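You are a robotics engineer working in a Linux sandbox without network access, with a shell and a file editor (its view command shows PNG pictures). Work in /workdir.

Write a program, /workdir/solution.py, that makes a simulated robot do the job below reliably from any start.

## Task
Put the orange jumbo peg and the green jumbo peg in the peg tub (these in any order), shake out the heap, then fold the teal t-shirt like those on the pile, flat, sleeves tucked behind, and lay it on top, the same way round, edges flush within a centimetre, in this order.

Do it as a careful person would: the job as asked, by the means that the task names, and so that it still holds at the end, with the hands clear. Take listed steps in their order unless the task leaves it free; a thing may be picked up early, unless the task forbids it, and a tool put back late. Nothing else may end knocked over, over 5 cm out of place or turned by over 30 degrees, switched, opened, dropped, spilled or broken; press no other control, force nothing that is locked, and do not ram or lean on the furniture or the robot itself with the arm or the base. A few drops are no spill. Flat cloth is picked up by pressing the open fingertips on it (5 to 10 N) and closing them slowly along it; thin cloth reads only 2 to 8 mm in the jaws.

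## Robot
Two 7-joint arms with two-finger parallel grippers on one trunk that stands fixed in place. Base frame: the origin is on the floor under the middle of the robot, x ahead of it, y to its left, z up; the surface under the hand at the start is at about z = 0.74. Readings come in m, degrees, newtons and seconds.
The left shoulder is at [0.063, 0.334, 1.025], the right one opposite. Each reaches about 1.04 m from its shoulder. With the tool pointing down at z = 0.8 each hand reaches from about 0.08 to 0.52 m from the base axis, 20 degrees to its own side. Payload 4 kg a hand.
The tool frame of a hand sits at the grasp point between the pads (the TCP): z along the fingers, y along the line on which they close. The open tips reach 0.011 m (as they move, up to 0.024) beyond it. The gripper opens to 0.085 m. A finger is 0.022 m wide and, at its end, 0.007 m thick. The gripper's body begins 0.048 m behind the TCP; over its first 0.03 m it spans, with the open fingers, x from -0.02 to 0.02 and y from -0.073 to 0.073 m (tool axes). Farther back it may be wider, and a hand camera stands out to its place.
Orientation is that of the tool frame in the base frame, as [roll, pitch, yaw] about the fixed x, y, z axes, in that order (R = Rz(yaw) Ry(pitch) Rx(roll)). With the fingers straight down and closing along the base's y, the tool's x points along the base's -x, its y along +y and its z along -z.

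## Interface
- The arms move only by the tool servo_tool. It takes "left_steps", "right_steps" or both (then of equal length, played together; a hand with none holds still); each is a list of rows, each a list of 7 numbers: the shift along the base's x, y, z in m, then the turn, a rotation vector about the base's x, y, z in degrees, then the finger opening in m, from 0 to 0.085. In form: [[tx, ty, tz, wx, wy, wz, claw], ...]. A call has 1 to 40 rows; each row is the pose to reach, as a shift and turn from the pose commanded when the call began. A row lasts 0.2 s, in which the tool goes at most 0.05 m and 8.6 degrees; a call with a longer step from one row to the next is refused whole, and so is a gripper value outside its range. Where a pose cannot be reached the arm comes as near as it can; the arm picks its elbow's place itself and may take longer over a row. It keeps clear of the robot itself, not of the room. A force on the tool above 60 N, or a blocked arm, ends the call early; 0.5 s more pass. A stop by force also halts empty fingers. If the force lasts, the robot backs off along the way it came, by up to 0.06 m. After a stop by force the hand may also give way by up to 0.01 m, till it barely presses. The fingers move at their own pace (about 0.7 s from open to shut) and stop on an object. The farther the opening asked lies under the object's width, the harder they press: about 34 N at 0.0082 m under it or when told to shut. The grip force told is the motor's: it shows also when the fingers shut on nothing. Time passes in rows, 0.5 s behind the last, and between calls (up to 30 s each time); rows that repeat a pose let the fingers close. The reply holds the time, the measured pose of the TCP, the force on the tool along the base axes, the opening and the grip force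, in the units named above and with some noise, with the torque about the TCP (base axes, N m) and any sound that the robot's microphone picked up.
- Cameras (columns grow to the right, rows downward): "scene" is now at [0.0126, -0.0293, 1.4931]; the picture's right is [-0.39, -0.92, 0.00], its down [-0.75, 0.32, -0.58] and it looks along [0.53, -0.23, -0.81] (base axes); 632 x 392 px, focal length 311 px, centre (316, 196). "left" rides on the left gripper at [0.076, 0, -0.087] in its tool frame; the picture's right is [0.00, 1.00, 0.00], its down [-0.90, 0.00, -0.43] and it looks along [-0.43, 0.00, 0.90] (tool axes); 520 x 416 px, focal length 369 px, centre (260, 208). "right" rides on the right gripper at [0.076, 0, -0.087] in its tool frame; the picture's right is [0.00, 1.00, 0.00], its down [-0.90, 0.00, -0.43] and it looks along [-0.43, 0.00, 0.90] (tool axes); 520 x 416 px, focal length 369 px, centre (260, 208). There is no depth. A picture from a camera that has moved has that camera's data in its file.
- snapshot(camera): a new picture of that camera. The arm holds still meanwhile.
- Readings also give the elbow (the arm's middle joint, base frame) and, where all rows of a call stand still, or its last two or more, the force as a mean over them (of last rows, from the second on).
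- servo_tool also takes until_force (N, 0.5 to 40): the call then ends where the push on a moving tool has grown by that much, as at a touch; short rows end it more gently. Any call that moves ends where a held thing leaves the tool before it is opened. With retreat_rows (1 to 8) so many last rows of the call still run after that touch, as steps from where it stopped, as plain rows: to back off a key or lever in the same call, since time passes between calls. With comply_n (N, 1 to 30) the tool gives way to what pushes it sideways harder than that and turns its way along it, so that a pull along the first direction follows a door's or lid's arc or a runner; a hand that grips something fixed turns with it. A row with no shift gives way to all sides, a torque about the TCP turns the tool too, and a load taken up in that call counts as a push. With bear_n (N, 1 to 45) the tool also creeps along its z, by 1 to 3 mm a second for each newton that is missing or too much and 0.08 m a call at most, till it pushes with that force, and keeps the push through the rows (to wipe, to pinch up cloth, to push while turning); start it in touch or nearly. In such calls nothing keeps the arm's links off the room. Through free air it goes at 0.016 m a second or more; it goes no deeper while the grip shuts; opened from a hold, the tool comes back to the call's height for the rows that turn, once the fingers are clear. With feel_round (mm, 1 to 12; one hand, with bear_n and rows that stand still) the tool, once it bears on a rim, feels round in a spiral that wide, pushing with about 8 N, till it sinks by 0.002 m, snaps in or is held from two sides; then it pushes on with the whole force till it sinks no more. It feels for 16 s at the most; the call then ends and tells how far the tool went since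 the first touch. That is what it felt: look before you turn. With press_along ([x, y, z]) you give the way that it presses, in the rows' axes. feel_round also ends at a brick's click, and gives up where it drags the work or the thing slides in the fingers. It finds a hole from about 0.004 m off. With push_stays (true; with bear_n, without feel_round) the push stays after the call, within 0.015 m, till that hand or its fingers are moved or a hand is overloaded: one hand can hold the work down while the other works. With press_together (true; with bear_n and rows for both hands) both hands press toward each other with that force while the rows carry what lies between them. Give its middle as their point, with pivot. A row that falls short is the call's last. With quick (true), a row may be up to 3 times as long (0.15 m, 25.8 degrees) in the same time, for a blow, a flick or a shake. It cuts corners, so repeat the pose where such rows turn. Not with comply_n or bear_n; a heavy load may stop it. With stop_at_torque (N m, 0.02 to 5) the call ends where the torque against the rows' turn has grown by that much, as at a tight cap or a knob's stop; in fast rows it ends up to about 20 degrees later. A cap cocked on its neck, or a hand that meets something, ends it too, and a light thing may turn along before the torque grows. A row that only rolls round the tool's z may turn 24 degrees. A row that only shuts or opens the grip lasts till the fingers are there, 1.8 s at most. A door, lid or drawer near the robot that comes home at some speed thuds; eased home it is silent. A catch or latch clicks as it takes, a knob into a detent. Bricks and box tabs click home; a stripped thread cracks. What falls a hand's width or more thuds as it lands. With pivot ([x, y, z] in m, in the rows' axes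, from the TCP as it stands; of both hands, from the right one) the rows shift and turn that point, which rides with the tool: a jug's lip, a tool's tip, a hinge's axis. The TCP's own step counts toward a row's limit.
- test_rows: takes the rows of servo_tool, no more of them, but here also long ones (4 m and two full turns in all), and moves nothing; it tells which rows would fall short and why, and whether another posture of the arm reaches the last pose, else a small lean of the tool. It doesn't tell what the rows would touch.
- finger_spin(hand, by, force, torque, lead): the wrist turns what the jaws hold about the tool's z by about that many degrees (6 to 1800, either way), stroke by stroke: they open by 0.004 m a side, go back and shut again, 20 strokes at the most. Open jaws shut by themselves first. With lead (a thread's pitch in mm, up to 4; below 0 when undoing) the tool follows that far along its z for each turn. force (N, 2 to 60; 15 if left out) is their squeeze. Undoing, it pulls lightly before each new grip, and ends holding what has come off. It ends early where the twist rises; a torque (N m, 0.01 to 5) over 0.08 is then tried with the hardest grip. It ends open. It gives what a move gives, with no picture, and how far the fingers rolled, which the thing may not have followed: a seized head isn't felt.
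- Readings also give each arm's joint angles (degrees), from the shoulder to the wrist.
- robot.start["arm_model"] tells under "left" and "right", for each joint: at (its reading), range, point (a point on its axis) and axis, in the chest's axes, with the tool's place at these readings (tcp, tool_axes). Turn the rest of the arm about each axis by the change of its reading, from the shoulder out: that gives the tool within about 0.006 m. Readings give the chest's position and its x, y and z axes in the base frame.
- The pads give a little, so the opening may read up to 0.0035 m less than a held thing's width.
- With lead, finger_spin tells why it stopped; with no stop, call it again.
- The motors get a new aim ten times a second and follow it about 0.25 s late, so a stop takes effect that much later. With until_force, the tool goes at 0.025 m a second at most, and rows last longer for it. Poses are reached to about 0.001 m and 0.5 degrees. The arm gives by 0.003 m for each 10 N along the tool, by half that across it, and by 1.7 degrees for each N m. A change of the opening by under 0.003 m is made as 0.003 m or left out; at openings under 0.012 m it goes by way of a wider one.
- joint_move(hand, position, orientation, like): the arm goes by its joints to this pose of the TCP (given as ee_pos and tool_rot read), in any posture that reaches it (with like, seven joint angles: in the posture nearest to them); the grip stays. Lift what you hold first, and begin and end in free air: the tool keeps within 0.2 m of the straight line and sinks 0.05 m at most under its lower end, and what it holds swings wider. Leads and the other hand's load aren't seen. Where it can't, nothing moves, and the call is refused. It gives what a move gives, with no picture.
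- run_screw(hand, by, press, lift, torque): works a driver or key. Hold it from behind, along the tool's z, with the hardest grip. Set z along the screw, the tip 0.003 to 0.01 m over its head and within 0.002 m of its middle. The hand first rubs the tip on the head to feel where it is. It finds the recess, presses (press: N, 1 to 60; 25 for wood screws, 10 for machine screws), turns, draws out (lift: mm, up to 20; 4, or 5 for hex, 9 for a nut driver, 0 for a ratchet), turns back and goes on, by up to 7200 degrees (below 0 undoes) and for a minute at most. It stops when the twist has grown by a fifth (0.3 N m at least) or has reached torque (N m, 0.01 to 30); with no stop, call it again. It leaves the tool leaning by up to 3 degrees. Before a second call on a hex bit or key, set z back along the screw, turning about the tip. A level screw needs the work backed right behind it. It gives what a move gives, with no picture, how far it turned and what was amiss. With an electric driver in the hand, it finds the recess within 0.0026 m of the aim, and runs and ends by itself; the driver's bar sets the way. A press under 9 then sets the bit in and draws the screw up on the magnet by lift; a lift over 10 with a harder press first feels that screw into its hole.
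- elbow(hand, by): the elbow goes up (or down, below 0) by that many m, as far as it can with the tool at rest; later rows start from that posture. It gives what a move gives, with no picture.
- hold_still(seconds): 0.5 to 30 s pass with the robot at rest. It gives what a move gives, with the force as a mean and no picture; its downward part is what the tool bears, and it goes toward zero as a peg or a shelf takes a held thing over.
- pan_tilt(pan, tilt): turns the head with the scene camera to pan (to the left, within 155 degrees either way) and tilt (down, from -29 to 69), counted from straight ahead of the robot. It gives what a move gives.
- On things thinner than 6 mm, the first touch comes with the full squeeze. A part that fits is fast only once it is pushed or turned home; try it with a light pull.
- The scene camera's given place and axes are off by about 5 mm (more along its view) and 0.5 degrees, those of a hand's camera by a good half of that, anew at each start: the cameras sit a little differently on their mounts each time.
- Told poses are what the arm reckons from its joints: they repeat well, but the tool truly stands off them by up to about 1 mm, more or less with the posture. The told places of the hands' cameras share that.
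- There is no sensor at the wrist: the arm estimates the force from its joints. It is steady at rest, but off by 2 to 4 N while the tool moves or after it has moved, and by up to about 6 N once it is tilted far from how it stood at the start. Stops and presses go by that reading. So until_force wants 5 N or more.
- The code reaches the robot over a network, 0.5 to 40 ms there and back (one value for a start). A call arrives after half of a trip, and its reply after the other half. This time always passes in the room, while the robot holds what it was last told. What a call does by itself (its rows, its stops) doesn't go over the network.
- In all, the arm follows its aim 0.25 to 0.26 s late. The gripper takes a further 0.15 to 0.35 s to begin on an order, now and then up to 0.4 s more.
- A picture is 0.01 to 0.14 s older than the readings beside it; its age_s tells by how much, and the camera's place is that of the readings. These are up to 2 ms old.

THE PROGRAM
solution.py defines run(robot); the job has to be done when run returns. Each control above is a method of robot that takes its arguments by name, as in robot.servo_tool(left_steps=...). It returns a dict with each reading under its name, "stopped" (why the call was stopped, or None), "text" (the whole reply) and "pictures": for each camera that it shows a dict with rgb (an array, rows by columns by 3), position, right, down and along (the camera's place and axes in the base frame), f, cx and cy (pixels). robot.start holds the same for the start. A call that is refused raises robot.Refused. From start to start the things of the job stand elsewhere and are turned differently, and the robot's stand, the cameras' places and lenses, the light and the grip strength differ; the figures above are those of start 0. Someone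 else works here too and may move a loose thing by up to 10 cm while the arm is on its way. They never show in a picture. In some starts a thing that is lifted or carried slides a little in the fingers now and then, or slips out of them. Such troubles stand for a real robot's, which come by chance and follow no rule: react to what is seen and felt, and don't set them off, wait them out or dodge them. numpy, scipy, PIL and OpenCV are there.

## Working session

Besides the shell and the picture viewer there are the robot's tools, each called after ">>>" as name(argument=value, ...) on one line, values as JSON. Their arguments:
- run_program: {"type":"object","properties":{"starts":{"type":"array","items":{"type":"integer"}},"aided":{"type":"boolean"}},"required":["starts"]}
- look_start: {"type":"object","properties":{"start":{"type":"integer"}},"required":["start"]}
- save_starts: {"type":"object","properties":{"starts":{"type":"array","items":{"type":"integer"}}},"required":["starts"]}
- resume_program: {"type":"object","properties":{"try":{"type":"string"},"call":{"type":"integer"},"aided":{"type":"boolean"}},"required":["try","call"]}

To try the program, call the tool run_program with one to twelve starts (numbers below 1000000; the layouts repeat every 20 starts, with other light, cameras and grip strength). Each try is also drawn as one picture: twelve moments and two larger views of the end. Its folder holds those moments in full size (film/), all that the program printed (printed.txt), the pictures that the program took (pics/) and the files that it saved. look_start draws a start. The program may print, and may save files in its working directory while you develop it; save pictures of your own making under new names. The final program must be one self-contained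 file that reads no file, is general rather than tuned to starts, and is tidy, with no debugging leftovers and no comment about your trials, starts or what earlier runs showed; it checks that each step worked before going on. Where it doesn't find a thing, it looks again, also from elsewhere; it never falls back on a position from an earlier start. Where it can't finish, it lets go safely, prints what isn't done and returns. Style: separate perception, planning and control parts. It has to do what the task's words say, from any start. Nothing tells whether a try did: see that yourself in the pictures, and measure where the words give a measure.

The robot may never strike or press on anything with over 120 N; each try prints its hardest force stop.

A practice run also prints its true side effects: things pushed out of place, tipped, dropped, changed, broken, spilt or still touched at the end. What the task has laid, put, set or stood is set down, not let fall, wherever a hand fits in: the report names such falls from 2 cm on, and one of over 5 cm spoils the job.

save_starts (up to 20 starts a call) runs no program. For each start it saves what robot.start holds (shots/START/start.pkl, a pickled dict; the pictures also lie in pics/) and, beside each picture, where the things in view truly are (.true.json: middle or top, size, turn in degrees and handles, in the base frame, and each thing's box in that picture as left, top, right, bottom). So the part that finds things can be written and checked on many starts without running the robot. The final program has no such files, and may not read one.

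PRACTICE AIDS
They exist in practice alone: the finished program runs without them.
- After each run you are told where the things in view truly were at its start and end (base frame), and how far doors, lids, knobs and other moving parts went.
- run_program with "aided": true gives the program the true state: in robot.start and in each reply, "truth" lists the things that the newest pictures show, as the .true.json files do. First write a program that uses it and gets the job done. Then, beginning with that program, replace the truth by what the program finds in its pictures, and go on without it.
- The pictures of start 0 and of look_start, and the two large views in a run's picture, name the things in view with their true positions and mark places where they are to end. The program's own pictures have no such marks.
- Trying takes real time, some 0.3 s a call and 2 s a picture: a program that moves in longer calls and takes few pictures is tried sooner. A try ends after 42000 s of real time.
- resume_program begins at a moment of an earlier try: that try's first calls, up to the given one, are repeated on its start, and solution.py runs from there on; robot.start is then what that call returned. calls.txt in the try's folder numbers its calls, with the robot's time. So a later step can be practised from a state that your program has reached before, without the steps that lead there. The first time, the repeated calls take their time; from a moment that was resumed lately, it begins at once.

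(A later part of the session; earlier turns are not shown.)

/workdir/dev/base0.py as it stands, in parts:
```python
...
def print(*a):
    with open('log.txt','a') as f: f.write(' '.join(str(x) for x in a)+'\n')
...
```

```bash
cd /workdir && for f in dev/m.py dev/w.py dev/e.py dev/ex.py dev/pile.py dev/strips.py dev/lib.py dev/t4.py; do echo "=== $f"; cat $f; done; ls runs | tail -30; ls dev
```

```text
=== dev/m.py
from ex import *
import re
def pile2(run,n):
    L=[l for l in open(f'/workdir/runs/{run}_start{n}/log.txt') if l.startswith('pile')][-1]
    x=[float(v) for v in re.findall(r'-?\d+\.\d*',L)];a=heading(x[2])
    return Box(np.array([[i*x[3]/2,j*x[4]/2] for i in(-1,1) for j in(-1,1)]*3)@np.array([a,left_of(a)])+x[:2],a)
if __name__=='__main__':
  for n in (201,202,203,205,207,208,212,213,217,218):
    b=pile2('020',n);T=tagged('020',n);print(n,b.centre.round(3),round(b.length,3),round(b.width,3))
    for t in ('H0','H1','H2','H3'):
        if (t,'scene') not in T: continue
        v=V(T[t,'scene']);ax=(at(b.left,0),UP);c=at(b.place(.08,0),PILE_TOP+.22);m=Map(v,c,.24,.002,ax)
        P=m.points(shirt_mask(m))-np.array(ax)@c;e=side_edges(P[:,::-1],[.12,.06,0,-.06,-.12]);pr=find_print(m,shirt_mask(m));pr=np.zeros(2) if pr is None else pr-np.array(ax)@c
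        print('  ',t,'mid',(e.mean(1)*1e3).round(),'w',((e[:,1]-e[:,0])*1e3).round(),'low',round(P[:,1].min()+.22,3),'print',(pr*1e3).round())
    for t in ('L1','L2'):
        v=View(loadpic(T[t,'right']),0.0);c=Cloth(v,b.centre,PILE_TOP+.006,.2);P=b.local(c.points)
        e=side_edges(P,[0,.03,.06,.085]);far=side_edges(P[:,::-1],[-.05,0,.05])[:,1]
        print('  ',t,'mid',(e.mean(1)*1e3).round(),'w',((e[:,1]-e[:,0])*1e3).round(),'far',((far-b.length/2)*1e3).round())
=== dev/w.py
from ex import *
def rough(view,pile):
    plan=Map(view,at(pile.centre,PILE_TOP+.015),.13,.001)
    cells=pile.local(plan.points(np.ones_like(plan.seen))).reshape(*plan.seen.shape,2)
    mask=shirt_mask(plan)
    prt=cv2.dilate(plan.coloured('yellow').astype('u1'),plan.disc(.004))>0
    inner=(cv2.erode(mask.astype('u1'),plan.disc(.016))>0)&(cells[...,0]<.04)
    plain=(mask&~prt).astype('f4')
    L=np.log(plan.rgb[...,1]+plan.rgb[...,2]+.05)
    bl=lambda s:cv2.GaussianBlur(L*plain,(0,0),s)/np.maximum(cv2.GaussianBlur(plain,(0,0),s),1e-3)
    d=np.abs(bl(1.8)-bl(7))*(inner&~prt)
    return d,np.percentile(d[inner&~prt],[90,97,99]),plan
if __name__=='__main__':
    out=[]
    for run in sys.argv[1].split(','):
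        for d in sorted(glob.glob(f'/workdir/runs/{run}_*')):
            n=d.split('start')[1];fs=marks(run,n,'OVERHANG')
            if not fs: continue
            b,_=pile_of(run,n);d,p,plan=rough(V(fs[0]),b);im=disp(plan)
            cv2.putText(im,f'{n} '+' '.join(f'{x*100:.1f}' for x in p),(4,16),0,.5,(255,255,0),2);out.append((p[1],im))
    mont([im for _,im in sorted(out,key=lambda x:x[0])],7,'/workdir/view/a.png',1)
=== dev/e.py
from benches import *
import pickle
log=print;dev=lambda f:f
exec(open('x.py').read())
from pile import marks
start=pickle.load(open('/workdir/shots/19/start.pkl','rb'))
class R:
    Refused=KeyError
    def __init__(s): s.start=start
job=Job(R());A=job.arms
def play(rows,**o):
    for h,r in rows.items():
        for a,b in zip([A.pose[h]]+r,r): assert np.linalg.norm(a.p-b.p)<.05 and a.angle_to(b)<8.6
        A.pose[h]=r[-1]
A.play=play;A.travel=lambda h,p:A.pose.__setitem__(h,p);A.holds=lambda h,t:t<0.005;A.turn_head=lambda *a:0
A.body=lambda h:A.kinematics[h].body(A.kinematics[h].posture(np.array([0.36,0.46*SIDE[h],1.1]),tool(15*SIDE[h],75)))
cur=[None];A.view=lambda c:cur[0]
def cl(f):
    v=V(f);cur[0]=v;return Cloth(v,v.position[:2]+[0.07,0])
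_t=Planner.track
def tr(s,*a):
    r=_t(s,*a);print('   ',round(r[1],2),r[0] and {h[0]:[int(round(np.degrees(np.arccos(min(1,-t[h].ahead[2]))))) for t in r[0]] for h in r[0][0]},r[0] and [round(p.rot.apply([1,0,0])[1],1) for p in r[0][0].values()]);return r
Planner.track=tr
log=lambda *a:0
if __name__=='__main__':
  for n in (81,88,93,94,92,82,85):
    print(n);job.bench=job.planner.bench=bench_of(n%20)
    c=cl(marks('018',n,'> FIT')[-1]);f=ShirtFit(c)
    s=Strip(cl(marks('018',n,'STRIP')[0]),f.down);print([s.box.local(p).round(3) for p in s.shoulders().values()])
    cl(marks('018',n,'OVERH')[0])
    experiment(job,s,n%2)
=== dev/ex.py
"""ex.py run starts tags: tagged pictures"""
import sys
from pile import *
def tagged(run,n):
    d=f'/workdir/runs/{run}_start{n}';L=open(d+'/log.txt').read().split('\n')
    fs=sorted(glob.glob(d+'/pics/*.png'),key=lambda f:int(os.path.basename(f).split('_')[0]));fs=[f for f in fs if '/000_' not in f];k=-1;T={}
    for l in L:
        if ' snap ' in l: k+=1
        if '> PIC' in l: T[tuple(l.split()[2:4])]=fs[k]
    return T
def upright(f,b,along,label,cell=.0016):
    v=V(f);m=Map(v,at(b.place(along,0),PILE_TOP+.22),.26,cell,(at(-b.left,0),-UP))
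    im=np.ascontiguousarray((np.clip(m.rgb,0,1)*255).astype('u1')[:,70:-70]);cv2.line(im,(im.shape[1]//2,0),(im.shape[1]//2,20),(255,255,255));cv2.line(im,(im.shape[1]//2,290),(im.shape[1]//2,325),(255,255,255))
    cv2.putText(im,label,(4,18),0,.5,(255,255,0),2);return im
if __name__=='__main__':
    run=sys.argv[1];ims=[]
    for n in sys.argv[2].split(','):
        b,_=pile_of(run,n);T=tagged(run,n)
        for t in sys.argv[3].split(','):
            tag,cam=t.split(':');cam={'s':'scene','l':'left','r':'right'}[cam]
            f=T.get((tag,cam))
            if f is None: ims.append(np.zeros_like(ims[-1]));continue
            ims.append(upright(f,b,.08,n+' '+t) if tag[0]=='H' else pileview(f,b,n+' '+t,half=.16,cell=.0011,z=PILE_TOP+(.006 if tag[0]=='L' else .015)))
    mont(ims,int(sys.argv[4]),'/workdir/view/a.png',1)
=== dev/pile.py
"""pile.py run starts [which,..] [cols]: strip and pile views"""
import sys,re
from lib import *
def marks(run,n,key):
    d=f'/workdir/runs/{run}_start{n}';L=open(d+'/log.txt').read().split('\n')
    fs=sorted(glob.glob(d+'/pics/*.png'),key=lambda f:int(os.path.basename(f).split('_')[0]));fs=[f for f in fs if '/000_' not in f];k=-1;row=[]
    for l in L:
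        if ' snap ' in l: k+=1
        if key in l and fs[k] not in row: row.append(fs[k])
    return row
def pile_of(run,n):
    for f in sorted(glob.glob(f'/workdir/runs/{run}_start{n}/pics/*left.png'))[1:4]:
        v=V(f);p,w=find_patch(v,'pink',v.position[:2],PILE_TOP-.01,.3,.015)
        if p is not None and w:
            b=pile_box(p)
            if np.linalg.norm(b.centre-v.position[:2])<.12: return b,f
def pileview(f,b,label='',half=.17,cell=.001,z=PILE_TOP+.008):
    v=V(f);m=Map(v,at(b.centre,z),half,cell);im=disp(m)
    cv2.polylines(im,[px(m,[b.place(i*b.length/2,j*b.width/2) for i,j in((1,1),(1,-1),(-1,-1),(-1,1))])],True,(255,255,255))
    cv2.putText(im,label,(4,18),0,.6,(255,255,0),2);return im
if __name__=='__main__':
    ims=[];run=sys.argv[1]
    for n in sys.argv[2].split(','):
        b,f0=pile_of(run,n);fs=marks(run,n,'OVERHANG')
        for k in eval('['+sys.argv[3]+']'):
            if k=='p': ims.append(pileview(f0,b,n+' pile',z=PILE_TOP-.01))
            elif k<len(fs): ims.append(pileview(fs[k],b,n+':'+os.path.basename(fs[k])[:3]))
    mont(ims,int(sys.argv[4]) if len(sys.argv)>4 else 5,'/workdir/view/a.png',1)
=== dev/strips.py
"""strips.py run starts offsets cols: views round the strip picture"""
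import sys
from pile import *
ims=[];run=sys.argv[1]
for n in sys.argv[2].split(','):
    fs=sorted(glob.glob(f'/workdir/runs/{run}_start{n}/pics/*t.png'),key=lambda f:int(os.path.basename(f).split('_')[0]))
    for s in marks(run,n,'STRIP'):
        i=fs.index(s);v=V(s);c=Cloth(v,v.position[:2]+[0.07,0]);ctr=(c.points.min(0)+c.points.max(0))/2
        for k in eval('['+sys.argv[3]+']'):
            im=disp(Map(V(fs[i+k]),at(ctr,TABLE+.008),.26,.0014))
            if k==0: im=np.ascontiguousarray(im[:,90:-90])
            cv2.putText(im,n+':'+os.path.basename(fs[i+k])[:3],(4,18),0,.6,(255,255,0),2);ims.append(im)
cols=int(sys.argv[4]);rows=[np.hstack(ims[i:i+cols]) for i in range(0,len(ims),cols)]
mont(rows,1,'/workdir/view/a.png',1)
=== dev/lib.py
from util import *
import runpy
_s=''.join(open(f).read() for f in sorted(glob.glob('/workdir/src/*.py')))
exec(compile(_s,'src','exec'),globals())
def V(f): return View(loadpic(f),None if 'scene' in f else OPEN)
def pics(pat): return sorted(glob.glob('/workdir/runs/'+pat+'.png'))
def truth(n): return json.load(open(f'/workdir/shots/{n%20}/pics/000_scene.true.json'))['things']
def disp(m): return np.ascontiguousarray((np.clip(m.rgb,0,1)*255).astype('u1').transpose(1,0,2)[::-1,::-1])
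def px(m,P):
    c=m.cells(np.atleast_2d(P));n=m.rgb.shape[0];return np.round(np.c_[n-1-c[:,1],n-1-c[:,0]]).astype(np.int32)
def drawfit(c,f,label=''):
    im=disp(c.map);e=(c.mask^ndimage.binary_erosion(c.mask)).T[::-1,::-1];im[e]=(255,255,255)
    if f:
        cv2.polylines(im,[px(c.map,[f.place(*p) for p in BODY])],True,(255,0,0))
        cv2.putText(im,f'c{f.cover:.2f} s{f.spill:.2f} h{f.hem:.2f} t{f.top:.2f}',(4,40),0,.6,(255,255,0),2)
    cv2.putText(im,label+f' A{c.area:.3f} {"F" if c.front_up else ""} {"" if c.whole else "cut"}',(4,18),0,.6,(255,255,0),2)
    return im
=== dev/t4.py
from benches import *
import pickle
start=pickle.load(open('/workdir/shots/19/start.pkl','rb'))
K={h:Kinematics(start,h) for h in HANDS};P=Planner(K)
for n in range(20):
    b=bench_of(n)
    if b is None: continue
    P.bench=b;c=b.place(.17);pair=Pair({h:at(c+SIDE[h]*np.array([0,.148]),TABLE+.52) for h in HANDS},{h:90. for h in HANDS})
    out=[]
    for nearer in (0,.03,.05,.08):
        st=lay_stops(pair,b.place(.2,b.width/2-.05)-[nearer,0],90.,0.,b.width-.16)
        bad=[f'{i}{h[0]}' for i,s in enumerate(st) for h in HANDS if not P.options(h,s[h])]
        out.append((round(P.track(st)[1],1),bad))
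        if out[-1][0]<3: break
    print(n,round(b.near,3),round(b.middle,3),round(b.width,2),out)
018_start88
018_start89
018_start92
018_start93
018_start94
018_start97
019_start100
019_start101
019_start102
019_start104
019_start106
019_start108
019_start110
019_start111
019_start113
019_start115
019_start116
019_start119
020_start201
020_start202
020_start203
020_start205
020_start207
020_start208
020_start209
020_start212
020_start213
020_start214
020_start217
020_start218
base0.py
benches.py
common.py
e.py
e1.py
ex.py
fits.py
hang.py
hooks.py
kin0.py
last.py
lib.py
m.py
mk.sh
mock.py
packs.py
pile.py
seq.py
show.py
strips.py
t.py
t2.py
t3.py
t4.py
tv.py
util.py
w.py
x.py
```

```bash
cd /workdir; tail -60 runs/020_start207/log.txt | cut -c1-220
```

```text
#174 servo 3  t=452.2 real=2873 
      l [0.458 0.249 0.833] F [-0.7, 0.5, 1.0] gap 0.0032 42.5 q [  8  37  17 105 -35  57 -63]
      r [0.469 0.089 0.827] F [-3.0, 0.7, 0.0] gap 0.0023 37.2 q [ 26  60  -3  63 -34  76  71]
#175 snap scene own [0.478 0.193 0.793 0.499 0.144 0.787 0.42  0.139 0.789 0.389 0.236 0.79 ] neck [0.448, 0.176, 0.822] open 0.23 top 0.836 corners [0.289 0.126 0.799 0.476 0.095 0.787 0.482 0.258 0.79  0.298 0.263 0.79
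  > PIC U-12 scene
#176 servo 27  t=458.1 real=2966 
      l [0.467 0.261 1.245] F [-1.1, 0.0, 2.6] gap 0.0032 41.5 q [ 10   7  20  67 -24  99 -86]
      r [0.471 0.101 1.242] F [-2.6, 0.4, 0.9] gap 0.0023 37.4 q [ 41  25   4  44 -17  88  54]
#177 snap scene own [0.496 0.185 0.83  0.526 0.094 0.833 0.515 0.165 1.129 0.502 0.272 1.105] neck [0.457, 0.189, 1.217] open 0.09 top 1.239 corners [0.458 0.11  1.214 0.538 0.094 0.834 0.506 0.269 1.093 0.469 0.269 1.21
  > PIC H2 scene
#178 servo 1 {'until_force': 5} t=458.9 real=2975 
      l [0.467 0.264 1.245] F [-1.8, -0.7, 2.0] gap 0.0032 41.5 q [ 10   7  21  67 -24  99 -85]
      r [0.471 0.099 1.241] F [-1.3, 1.4, -1.1] gap 0.0023 37.3 q [ 41  25   4  45 -17  88  54]
  > stretch {'left': array([-0.   ,  0.003,  0.   ]), 'right': array([ 0.   , -0.003,  0.   ])}
#179 servo 3  t=460.0 real=2987 
      l [0.467 0.264 1.245] F [-1.7, -0.7, 2.1] gap 0.0032 41.8 q [ 10   7  20  67 -24  99 -85]
      r [0.472 0.099 1.24 ] F [-1.3, 1.3, -1.0] gap 0.0023 37.2 q [ 41  25   4  45 -17  88  54]
#180 snap scene own [0.487 0.189 0.83  0.523 0.091 0.832 0.515 0.162 1.129 0.499 0.275 1.105] neck [0.458, 0.189, 1.221] open 0.09 top 1.239 corners [0.468 0.271 1.212 0.467 0.1   1.212 0.535 0.092 0.833 0.503 0.272 1.09
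  > PIC H3 scene
#181 servo 15  t=463.5 real=3030 
      l [0.276 0.258 1.032] F [-1.7, -0.6, 1.3] gap 0.0032 41.9 q [ 14 -12  19 123 -17  70 -82]
      r [0.28  0.092 1.029] F [-2.8, 0.8, 1.1] gap 0.0023 37.5 q [ 50  11  -2 104 -21  48  52]
#182 snap left own [0.481 0.199 0.793 0.497 0.081 0.763 0.329 0.15  0.914 0.313 0.271 0.893] neck [0.263, 0.183, 1.01] open 0.3 top 1.026 corners [0.273 0.265 0.999 0.263 0.1   1.005 0.498 0.073 0.772 0.488 0.266 0.796]
  > PIC L2 left
#183 snap right own [0.481 0.199 0.793 0.497 0.081 0.764 0.329 0.15  0.915 0.313 0.271 0.893] neck [0.263, 0.183, 1.01] open 0.3 top 1.026 corners [0.273 0.265 0.999 0.263 0.1   1.005 0.498 0.073 0.772 0.488 0.266 0.796]
  > PIC L2 right
#184 snap scene own [0.481 0.199 0.793 0.497 0.081 0.764 0.329 0.149 0.915 0.313 0.271 0.893] neck [0.263, 0.183, 1.01] open 0.3 top 1.026 corners [0.273 0.265 0.999 0.263 0.1   1.005 0.498 0.073 0.772 0.488 0.266 0.796]
  > PIC L2 scene
#185 servo 14  t=466.9 real=3082 
      l [0.458 0.264 0.832] F [-1.0, -0.6, 1.6] gap 0.0032 41.7 q [  8  37  19 105 -36  58 -60]
      r [0.47  0.098 0.826] F [-2.1, 1.1, 1.3] gap 0.0023 36.9 q [ 27  60  -2  62 -35  76  71]
#186 snap left own [0.483 0.2   0.794 0.497 0.08  0.764 0.401 0.14  0.786 0.392 0.242 0.79 ] neck [0.451, 0.188, 0.821] open 0.25 top 0.833 corners [0.291 0.256 0.798 0.309 0.089 0.794 0.498 0.073 0.773 0.488 0.265 0.795
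  > PIC U2 left
#187 snap right own [0.483 0.2   0.794 0.497 0.08  0.764 0.401 0.14  0.786 0.392 0.242 0.79 ] neck [0.451, 0.188, 0.822] open 0.26 top 0.833 corners [0.291 0.256 0.798 0.309 0.089 0.794 0.498 0.073 0.773 0.488 0.265 0.79
  > PIC U2 right
#188 snap scene own [0.483 0.2   0.794 0.497 0.08  0.764 0.401 0.14  0.786 0.392 0.242 0.79 ] neck [0.451, 0.188, 0.822] open 0.26 top 0.833 corners [0.291 0.256 0.798 0.309 0.089 0.794 0.498 0.073 0.773 0.488 0.265 0.79
  > PIC U2 scene
#189 servo 1  t=468.1 real=3102 
      l [0.458 0.264 0.832] F [-0.8, -0.1, 1.6] gap 0.0264 0.0 q [  8  37  19 105 -36  58 -60]
      r [0.47  0.098 0.826] F [-2.0, 0.3, 0.9] gap 0.0264 0.1 q [ 27  60  -2  62 -35  76  71]
#190 snap scene own [0.483 0.2   0.794 0.496 0.078 0.766 0.4   0.141 0.786 0.391 0.242 0.79 ] neck [0.443, 0.186, 0.828] open 0.25 top 0.844 corners [0.29  0.255 0.797 0.309 0.089 0.793 0.497 0.073 0.777 0.487 0.264 0.79
  > PIC R scene
#191 servo 1  t=468.8 real=3114 
      l [0.458 0.264 0.832] F [-0.7, -0.2, 1.5] gap 0.0264 0.0 q [  8  37  19 105 -36  58 -60]
      r [0.47  0.098 0.826] F [-2.0, 0.3, 0.8] gap 0.0264 0.1 q [ 27  60  -2  62 -35  76  71]
#192 servo 6  t=470.6 real=3138 
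      l [0.515 0.266 0.935] F [-1.2, 0.0, 1.0] gap 0.0264 0.1 q [  8  34  22  87 -31  77 -71]
      r [0.523 0.1   0.93 ] F [-2.7, 0.1, -1.2] gap 0.0264 0.0 q [ 28  53   1  53 -32  82  66]
#193 servo 1  t=472.3 real=3141 
      r [0.523 0.1   0.93 ] F [-3.0, -0.9, -0.7] gap 0.0853 0.1 q [ 28  53   0  53 -32  82  66]
#194 joint 0  t=475.7 real=3144 
      r [ 0.36 -0.46  1.1 ] F [1.4, 0.3, 0.3] gap 0.0853 0.1 q [-24  -9   2 106  -3  68  12]
#195 servo 1  t=477.2 real=3145 
      l [0.515 0.266 0.934] F [-0.6, 0.8, 1.8] gap 0.0847 0.1 q [  8  34  22  87 -31  77 -71]
#196 joint 0  t=480.5 real=3147 
      l [0.362 0.18  1.048] F [-0.8, 1.5, 3.2] gap 0.0847 0.0 q [ 39  -9  -2 120  21  51 -52]
#197 snap left own [0.484 0.199 0.792 0.496 0.079 0.765 0.4   0.14  0.786 0.391 0.242 0.79 ] neck [0.481, 0.188, 0.797] open 0.26 top 0.827 corners [0.289 0.255 0.797 0.309 0.089 0.792 0.497 0.073 0.775 0.488 0.267 0.794
  > OVERHANG [-0.002 -0.006  0.014 -0.001] print [-0.024  0.007]
#198 snap scene own [0.484 0.199 0.792 0.496 0.079 0.765 0.4   0.14  0.786 0.391 0.242 0.79 ] neck [0.481, 0.188, 0.797] open 0.26 top 0.827 corners [0.289 0.255 0.797 0.309 0.089 0.792 0.497 0.073 0.775 0.488 0.267 0.79
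  > PIC F scene
```

```bash
cd /workdir/dev && python3 ex.py 020 201,205,207,212,217,218 H3:s,L2:r,U2:s,F:s 8 2>&1 | tail -3; python3 pile.py 020 201,202,203,205,207,208,212,213,217,218 "0" 5 && cp ../view/a.png ../view/b.png && python3 ex.py 020 201,205,207,212,217,218 H1:s,L2:r,U2:s 6
```

```text
    if f is None: ims.append(np.zeros_like(ims[-1]));continue
                                           ~~~^^^^
IndexError: list index out of range
```

View /workdir/view/a.png

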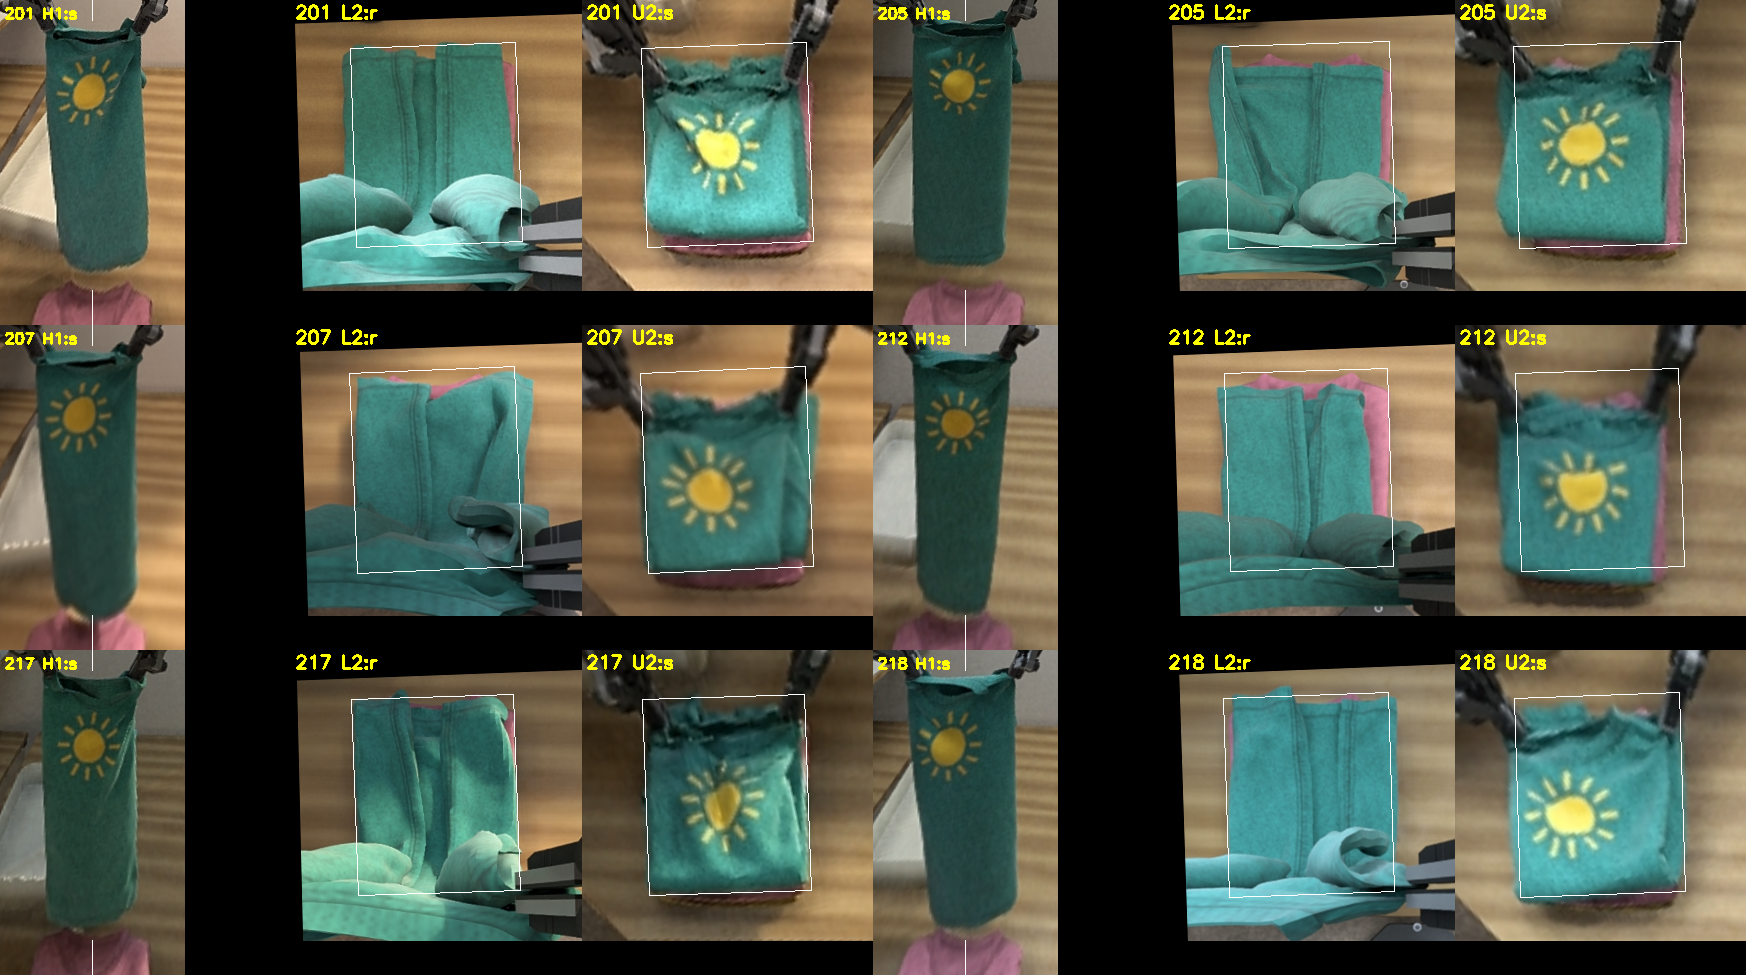

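View /workdir/view/b.png

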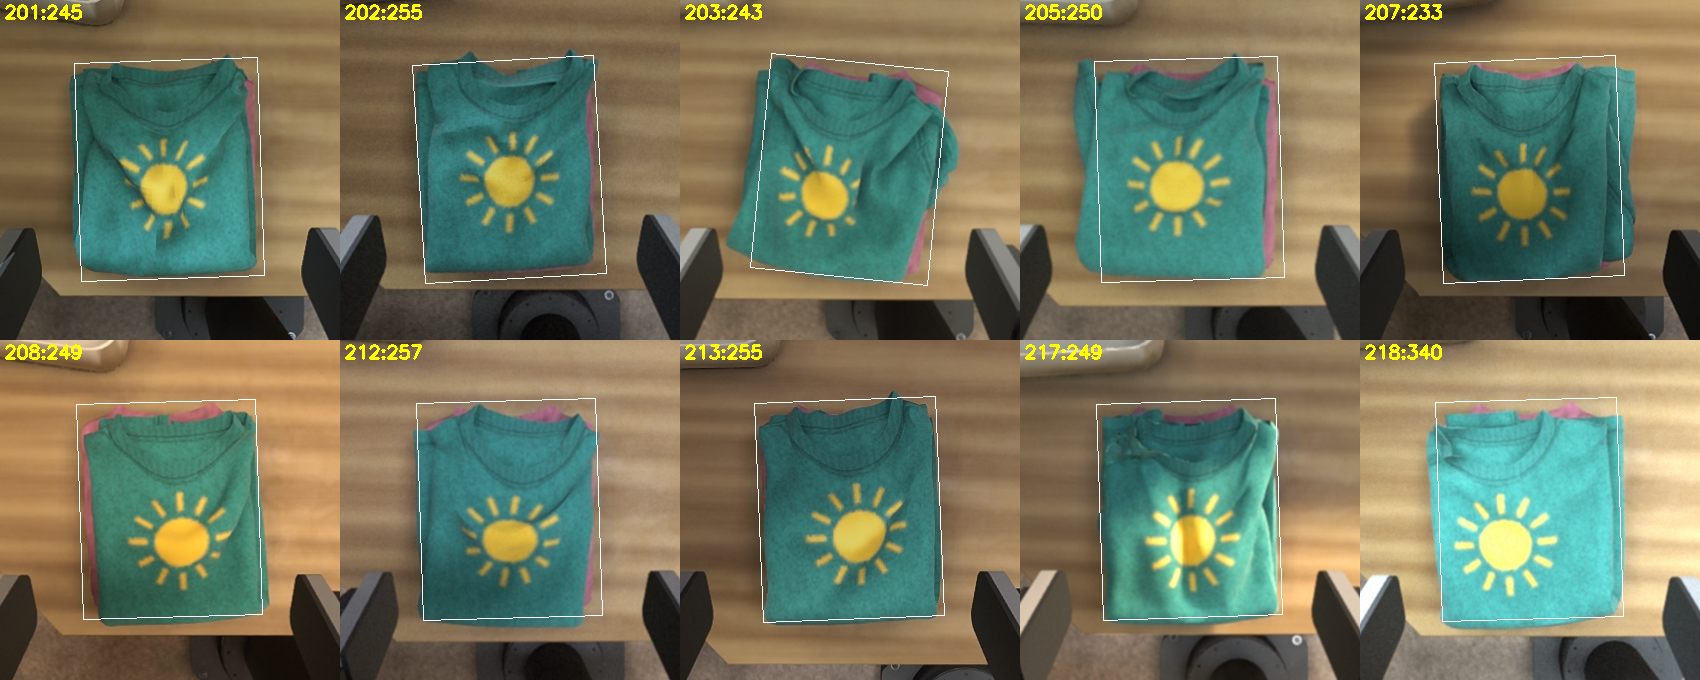

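```bash
cd /workdir/dev && python3 m.py | cut -c1-150; cd ..; for d in runs/018_* runs/020_*; do n=${d##*start}; if grep -q STRIP $d/log.txt; then echo -n "$n "; grep -E "> FIT|STRIP" $d/log.txt | grep -B1 -m1 STRIP | head -1 | cut -c8-95; fi; done; for d in runs/020_*; do grep -A2 -m1 STRIP $d/log.txt | cut -c10-120; done
```

```text
201 [0.395 0.181] 0.219 0.181
   H0 mid [ -3.  -6. -13. -21. -28.] w [158. 152. 146. 142. 132.] low 0.038 print [  6. 112.]
   H1 mid [  0.  -2.  -7. -11. -15.] w [152. 148. 146. 142. 134.] low 0.052 print [  6. 116.]
   H2 mid [ -8.  -1.  -6. -11. -13.] w [164. 146. 144. 134. 122.] low 0.064 print [ 10. 110.]
   L1 mid [ 9.  8. 11. 11.] w [174. 174. 180. 182.] far [  3. -11.   2.]
   L2 mid [10. 11. 12. 13.] w [180. 180. 174. 174.] far [ 1.  2. -4.]
202 [0.494 0.11 ] 0.218 0.181
   H0 mid [ -8.  -8. -11. -13. -14.] w [144. 136. 130. 126. 116.] low 0.032 print [ -8. 118.]
   H1 mid [-6. -5. -6. -6. -6.] w [144. 138. 136. 132. 124.] low 0.05 print [ -6. 120.]
   H2 mid [-16.  -1.  -3.  -2.  -1.] w [172. 134. 134. 128. 118.] low 0.06 print [ -6. 122.]
   H3 mid [-15.   0.  -1.   0.   1.] w [174. 136. 138. 132. 122.] low 0.052 print [ -6. 124.]
   L1 mid [8. 5. 3. 4.] w [177. 179. 181. 176.] far [-10. -21. -10.]
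   L2 mid [14. 16. 18. 20.] w [169. 166. 159. 152.] far [ -5. -15.  -6.]
203 [0.401 0.15 ] 0.215 0.178
   H0 mid [-5.  9.  6. -1. -8.] w [186. 150. 140. 130. 120.] low 0.022 print [0. 0.]
   H1 mid [-1. 14. 12.  9.  5.] w [178. 144. 136. 126. 118.] low 0.046 print [0. 0.]
   H2 mid [-10.  14.  12.   3.  -5.] w [192. 140. 132. 118. 102.] low 0.064 print [0. 0.]
   L1 mid [24. 23. 23. 23.] w [169. 165. 167. 168.] far [ 2. -8. -1.]
   L2 mid [26. 24. 22. 23.] w [173. 163. 161. 159.] far [ -1. -10.  -8.]
205 [0.456 0.21 ] 0.221 0.184
   H0 mid [7. 8. 7. 7. 9.] w [162. 152. 146. 142. 134.] low 0.046 print [ 12. 118.]
   H1 mid [ 9.  9. 10. 11. 13.] w [158. 154. 152. 146. 142.] low 0.06 print [ 10. 124.]
   H2 mid [1. 7. 6. 7. 4.] w [174. 154. 152. 150. 140.] low 0.064 print [ 12. 120.]
   L1 mid [17. 20. 20. 20.] w [170. 174. 176. 168.] far [-18. -20. -17.]
   L2 mid [13. 15. 14. 14.] w [178. 184. 188. 188.] far [-24. -24. -21.]
207 [0.393 0.18 ] 0.22 0.183
   H0 mid [12.  6.  1. -7. -8.] w [152. 148. 146. 138. 124.] low 0.036 print [ 20. 118.]
   H1 mid [13. 10.  7.  3.  0.] w [154. 148. 142. 134. 124.] low 0.016 print [ 22. 114.]
   H2 mid [ 5.  5.  2. -5. 14.] w [178. 158. 160. 150.  92.] low 0.036 print [ 20. 118.]
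   H3 mid [ 6.  7.  4. -3. -6.] w [184. 162. 168. 158. 148.] low 0.02 print [ 22. 120.]
   L1 mid [ 6.  0. -5. -9.] w [160. 162. 166. 164.] far [ -1. -24.  -8.]
   L2 mid [ -2.  -5. -10. -12.] w [184. 188. 192. 190.] far [ -9. -28.  -8.]
208 [0.392 0.282] 0.216 0.178
   H0 mid [-13. -21. -28. -34. -42.] w [142. 134. 124. 112. 100.] low 0.058 print [ -8. 116.]
   H1 mid [-13. -19. -25. -29. -35.] w [146. 142. 130. 122. 114.] low 0.06 print [-10. 120.]
   H2 mid [ -7. -15. -19. -26. -20.] w [154. 146. 142. 128. 100.] low 0.072 print [-12. 120.]
   L1 mid [-11. -12. -15. -18.] w [167. 167. 165. 164.] far [-12.  -6.  -2.]
   L2 mid [-8. -8. -9. -7.] w [168. 163. 157. 158.] far [-10. -10. -10.]
212 [0.451 0.121] 0.217 0.179
   H0 mid [6. 7. 4. 2. 1.] w [144. 134. 124. 116. 106.] low 0.006 print [ 12. 100.]
   H1 mid [ 9. 12. 14. 16. 19.] w [142. 136. 128. 124. 114.] low 0.026 print [ 14. 102.]
   H2 mid [ 1. 15. 15. 15. 17.] w [174. 142. 134. 126. 114.] low 0.034 print [ 18. 102.]
   L1 mid [17. 16. 19. 19.] w [170. 166. 158. 160.] far [-12. -20.  -7.]
   L2 mid [16. 14. 19. 20.] w [160. 158. 154. 160.] far [-20. -22. -17.]
213 [0.574 0.318] 0.22 0.182
   H0 mid [ -2.  -3.  -7. -10. -14.] w [176. 150. 142. 136. 128.] low 0.034 print [  0. 106.]
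   H1 mid [ 4. -3. -4. -5. -5.] w [168. 150. 144. 142. 138.] low 0.042 print [ -2. 112.]
   H2 mid [ -3.  -3.  -8. -12. -16.] w [166. 150. 144. 140. 136.] low 0.056 print [ -2. 110.]
   L1 mid [-6. -4. -4. -3.] w [165. 163. 167. 166.] far [ -4. -13.   4.]
   L2 mid [-3. -2. -1. -2.] w [171. 170. 172. 169.] far [-8. -9. -4.]
217 [0.491 0.129] 0.215 0.179
   H0 mid [  4.   1.  -5. -11. -15.] w [152. 150. 150. 146. 142.] low 0.04 print [  2. 104.]
   H1 mid [7. 9. 7. 6. 5.] w [150. 146. 146. 144. 142.] low 0.042 print [  6. 106.]
   H2 mid [8. 7. 4. 2. 2.] w [168. 146. 144. 140. 128.] low 0.056 print [  2. 106.]
   L1 mid [4. 4. 7. 4.] w [172. 170. 168. 164.] far [ -9. -18.  -6.]
   L2 mid [1. 2. 5. 5.] w [174. 174. 168. 166.] far [ -1. -12.   3.]
218 [0.442 0.228] 0.22 0.182
   H0 mid [  5.   0.  -7. -13. -19.] w [162. 156. 150. 138. 130.] low 0.036 print [ 28. 107.]
   H1 mid [ 8.  4.  0. -4. -9.] w [164. 160. 152. 144. 138.] low 0.042 print [ 27. 108.]
   H2 mid [10.  6.  2. -3. -8.] w [164. 160. 156. 150. 140.] low 0.046 print [ 32. 102.]
   H3 mid [12.  7.  3.  0. -5.] w [172. 162. 158. 156. 150.] low 0.038 print [ 32. 106.]
   L1 mid [-7. -7. -6. -5.] w [178. 176. 176. 176.] far [-7. -8.  2.]
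   L2 mid [-2. -4. -7. -7.] w [184. 182. 178. 180.] far [-5. -6.  6.]
81  area 0.140 front False cover 0.98 spill 0.024 hem 0.94 top 0.77 up -0.008 down 2 collar
82  area 0.136 front False cover 0.97 spill 0.021 hem 0.85 top 0.79 up -0.007 down 6 collar
83  area 0.129 front False cover 0.96 spill 0.015 hem 0.92 top 0.56 up -0.001 down 6 collar
85  area 0.138 front False cover 0.98 spill 0.024 hem 0.93 top 0.74 up -0.011 down 3 collar
87  area 0.130 front False cover 0.94 spill 0.016 hem 0.87 top 0.59 up -0.007 down 5 collar
88  area 0.135 front False cover 0.96 spill 0.017 hem 0.86 top 0.75 up -0.004 down 7 collar
92  area 0.137 front False cover 0.97 spill 0.016 hem 0.90 top 0.75 up -0.005 down 1 collar
93  area 0.138 front False cover 0.98 spill 0.020 hem 0.90 top 0.76 up -0.006 down 4 collar
94  area 0.138 front False cover 0.97 spill 0.023 hem 0.94 top 0.70 up -0.010 down 5 collar
201  area 0.141 front False cover 0.98 spill 0.023 hem 0.95 top 0.79 up -0.007 down 8 collar
202  area 0.138 front False cover 0.97 spill 0.011 hem 0.91 top 0.75 up -0.001 down 5 collar
203  area 0.128 front False cover 0.94 spill 0.003 hem 0.91 top 0.69 up 0.004 down 2 collar 
205  area 0.136 front False cover 0.96 spill 0.007 hem 0.93 top 0.77 up -0.001 down 6 collar
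207  area 0.136 front False cover 0.94 spill 0.004 hem 0.80 top 0.79 up 0.001 down -1 collar
208  area 0.140 front False cover 0.97 spill 0.011 hem 0.94 top 0.75 up -0.003 down 6 collar
212  area 0.140 front False cover 0.97 spill 0.011 hem 0.90 top 0.75 up -0.003 down 4 collar
213  area 0.135 front False cover 0.95 spill 0.010 hem 0.84 top 0.77 up -0.002 down 6 collar
217  area 0.138 front False cover 0.96 spill 0.010 hem 0.91 top 0.74 up -0.001 down 6 collar
218  area 0.139 front False cover 0.98 spill 0.011 hem 0.94 top 0.75 up -0.002 down 4 collar
 [ 0.562 -0.113] 0.6738853701198159 0.43378340066605325 [78 80 83 83 85 85 88 88 88 88 89 89 87 87 85 86 86 82 
[86 86 85 85 85 85 86 86 86 86 86 87 87 87 89 88 92 96 96]
t 0  t=453.7 real=2851 
 [ 0.61  -0.191] -1.157020140831074 0.43407139630500774 [81 79 78 80 80 79 83 82 84 84 83 85 84 82 81 79 79 76 
[79 80 80 80 79 79 80 80 82 83 81 82 82 82 83 81 80 78 76]
t 0  t=490.5 real=3396 
 [ 0.549 -0.157] -0.4444095523699429 0.42475288880075 [84 86 86 82 78 71 75 79 83 87 89 90 90 90 90 90 88 88]
[82 82 80 80 81 81 85 85 87 87 88 88 90 90 90 90 88 85]
t 0  t=455.1 real=2825 
 [ 0.576 -0.089] 9.125241311235467 0.43528058880234477 [ 79  80  81  82  83  84  84  85  86  87  86  85  82  79
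[88 87 86 85 84 83 83 84 84 84 84 85 85 85 86 88 88 87 86]
t 0  t=443.2 real=2590 
 [ 0.57  -0.142] -8.578639897340755 0.4353646848651327 [84 83 83 84 84 83 83 82 82 81 80 79 78 77 76 76 75 74 7
[84 84 83 82 82 83 83 83 84 84 82 80 78 76 72 72 77 80 83]
t 0  t=408.8 real=2553 
 [ 0.561 -0.01 ] 7.086283918105385 0.441517864855751 [81 84 85 86 87 88 88 89 90 90 90 89 88 85 81 77 75 79 82]
[91 91 90 90 87 87 86 87 87 87 87 86 86 85 85 84 83 81 79]
t 0  t=460.1 real=2975 
 [ 0.557 -0.166] -1.8339980379271432 0.4334443622852372 [88 85 84 82 83 81 82 85 87 86 85 85 84 85 85 84 83 83 
[81 81 84 83 83 82 84 85 86 86 87 88 86 87 85 82 79 77 76]
t 0  t=459.3 real=2698 
 [ 0.686 -0.002] 4.122166868095228 0.4431043116348444 [83 85 84 83 85 84 85 87 87 86 87 87 86 82 81 82 81 73 73
[85 85 85 84 84 84 84 86 86 87 86 86 85 83 82 81 79 78 76]
t 0  t=465.8 real=2724 
 [ 0.61  -0.205] 1.1992815887044437 0.4238204668830673 [80 76 73 73 75 76 78 79 81 82 84 84 85 81 78 76 70 75]
[78 78 76 77 77 76 78 78 79 79 80 80 79 79 79 80 82 81]
t 0  t=451.9 real=2798 
 [ 0.563 -0.091] 0.4174143943879384 0.4406401587500555 [89 89 89 87 88 88 88 90 90 90 90 91 91 91 91 89 89 87 8
[89 89 89 89 88 88 88 88 88 88 90 89 89 91 91 91 89 89 90]
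t 0  t=693.9 real=4083 
```

```bash
cd /workdir && mkdir -p old/src020 && cp src/*.py dev/x.py old/src020/ && cat dev/util.py dev/benches.py && ls runs/020_start201 && head -c 1500 runs/020_start201/printed.txt; grep -h "snap" runs/020_start201/log.txt | tail -1; python3 - <<'E'
import json
T=json.load(open('/workdir/shots/1/pics/000_scene.true.json'))
for t in T['things']: print({k:v for k,v in t.items() if k not in('box',)})
E
```

```text
import numpy as np, cv2, json, pickle, glob, os
from PIL import Image
np.set_printoptions(precision=3,suppress=True,linewidth=200)
def loadpic(p):
    d=json.load(open(p.replace('.png','.json')))
    d={k:(np.array(v) if isinstance(v,list) else v) for k,v in d.items()}
    d['rgb']=np.array(Image.open(p).convert('RGB'))
    return d
def proj(p,X):
    D=np.asarray(X)-p['position']
    z=D@p['along']
    return np.stack([p['cx']+p['f']*(D@p['right'])/z,p['cy']+p['f']*(D@p['down'])/z],-1),z
def top(p,x0=0.1,x1=1.1,y0=-0.9,y1=0.7,res=0.002,z=0.74,grid=True):
    xs=np.arange(x1,x0,-res);ys=np.arange(y1,y0,-res)
    X,Y=np.meshgrid(xs,ys,indexing='ij')
    uv,d=proj(p,np.stack([X,Y,np.full_like(X,z)],-1))
    uv[d<0]=-1
    im=cv2.remap(p['rgb'],uv[...,0].astype('f4')-.5,uv[...,1].astype('f4')-.5,cv2.INTER_CUBIC)
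    if grid:
        for x in np.arange(np.ceil(x0*10)/10,x1,0.1):
            r=int(round((x1-x)/res));im[min(r,len(xs)-1),::4]=255;cv2.putText(im,f'{x:.1f}',(0,r),0,.4,(255,255,0))
        for y in np.arange(np.ceil(y0*10)/10,y1,0.1):
            c=int(round((y1-y)/res));im[::4,min(c,len(ys)-1)]=255;cv2.putText(im,f'{y:.1f}',(c,10),0,.4,(255,255,0))
    return im
def mont(ims,cols,path,scale=1):
    ims=[cv2.resize(i,None,fx=scale,fy=scale,interpolation=cv2.INTER_AREA if scale<1 else cv2.INTER_CUBIC) if scale!=1 else i for i in ims]
    h=max(i.shape[0] for i in ims);w=max(i.shape[1] for i in ims)
    rows=(len(ims)+cols-1)//cols
    W=np.zeros((h*rows,w*cols,3),'u1')
    for k,i in enumerate(ims):
        if i.ndim==2:i=np.dstack([i]*3)
        W[(k//cols)*h:(k//cols)*h+i.shape[0],(k%cols)*w:(k%cols)*w+i.shape[1]]=i
    Image.fromarray(W).save(path)
from lib import *
import time
def bench_of(n):
    T=truth(n);g=lambda s:[t for t in T if s in t['name'] and 'centre' in t]
    def box(t,l,w):
        a=heading(wrap(t['yaw']+90,180));P=np.array([[i*l/2,j*w/2] for i in(-1,1) for j in(-1,1)]*3)@np.array([a,left_of(a)])+t['centre'][:2]
        return Box(P,a)
    return Bench(box(g('pink')[0],.229,.189),box(g('tub')[0],.125,.11)) if g('pink') and g('tub') else None
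if __name__=='__main__':
  for n in range(20):
    b=bench_of(n)
    print(n,b and (round(b.near,3),round(b.middle,3),round(2*(b.pile.centre[1]-.095-b.middle),3),b.tub.centre-b.place(0)))
calls.txt
film
film.png
log.txt
pics
printed.txt
solution.py
#208 snap scene own [0.491 0.218 0.791 0.491 0.17  0.798 0.428 0.11  0.796 0.383 0.239 0.798] neck [0.488, 0.181, 0.804] open 0.25 top 0.831 corners [0.306 0.268 0.794 0.303 0.096 0.796 0.493 0.109 0.791 0.488 0.282 0.78 ]
{'name': 'jumbo peg', 'centre': [0.475, -0.389, 0.756], 'size': [0.077, 0.028, 0.017], 'yaw': -81.0, 'tilt': 0, 'foot_top_z': [0.748, 0.765]}
{'name': 'peg tub', 'top': [0.577, -0.381, 0.752], 'size': [0.104, 0.119], 'yaw': -86.0}
{'name': 'jumbo peg', 'centre': [0.418, -0.393, 0.756], 'size': [0.077, 0.028, 0.017], 'yaw': -92.0, 'tilt': 0, 'foot_top_z': [0.748, 0.765]}
{'name': 'teal t-shirt', 'centre': [0.523, -0.099, 0.775], 'corners': [[0.404, -0.106, 0.751], [0.495, -0.205, 0.742], [0.616, -0.101, 0.747], [0.532, 0.004, 0.747]], 'top_z': 0.857, 'own_corners': [[0.567, -0.107, 0.741], [0.517, -0.126, 0.742], [0.408, -0.109, 0.741], [0.563, -0.042, 0.741]], 'lies_open': 0.18, 'neck': [0.494, -0.099, 0.796]}
{'name': 'folded pink t-shirt', 'centre': [0.397, 0.182, 0.771], 'size': [0.189, 0.229, 0.021], 'yaw': -89.0, 'tilt': 0, 'foot_top_z': [0.761, 0.782]}
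{'name': 'folded yellow t-shirt', 'centre': [0.405, 0.184, 0.75], 'size': [0.189, 0.229, 0.021], 'yaw': -91.0, 'tilt': 0, 'foot_top_z': [0.738, 0.762]}
{'name': 'small wooden board', 'centre': [0.517, -0.386, 0.744], 'size': [0.12, 0.26, 0.008], 'yaw': -86.0, 'tilt': 0, 'foot_top_z': [0.74, 0.748]}
{'name': 'peg tub', 'centre': [0.577, -0.381, 0.77], 'size': [0.11, 0.125, 0.045], 'yaw': -86.0, 'tilt': 0, 'foot_top_z': [0.748, 0.793]}
```

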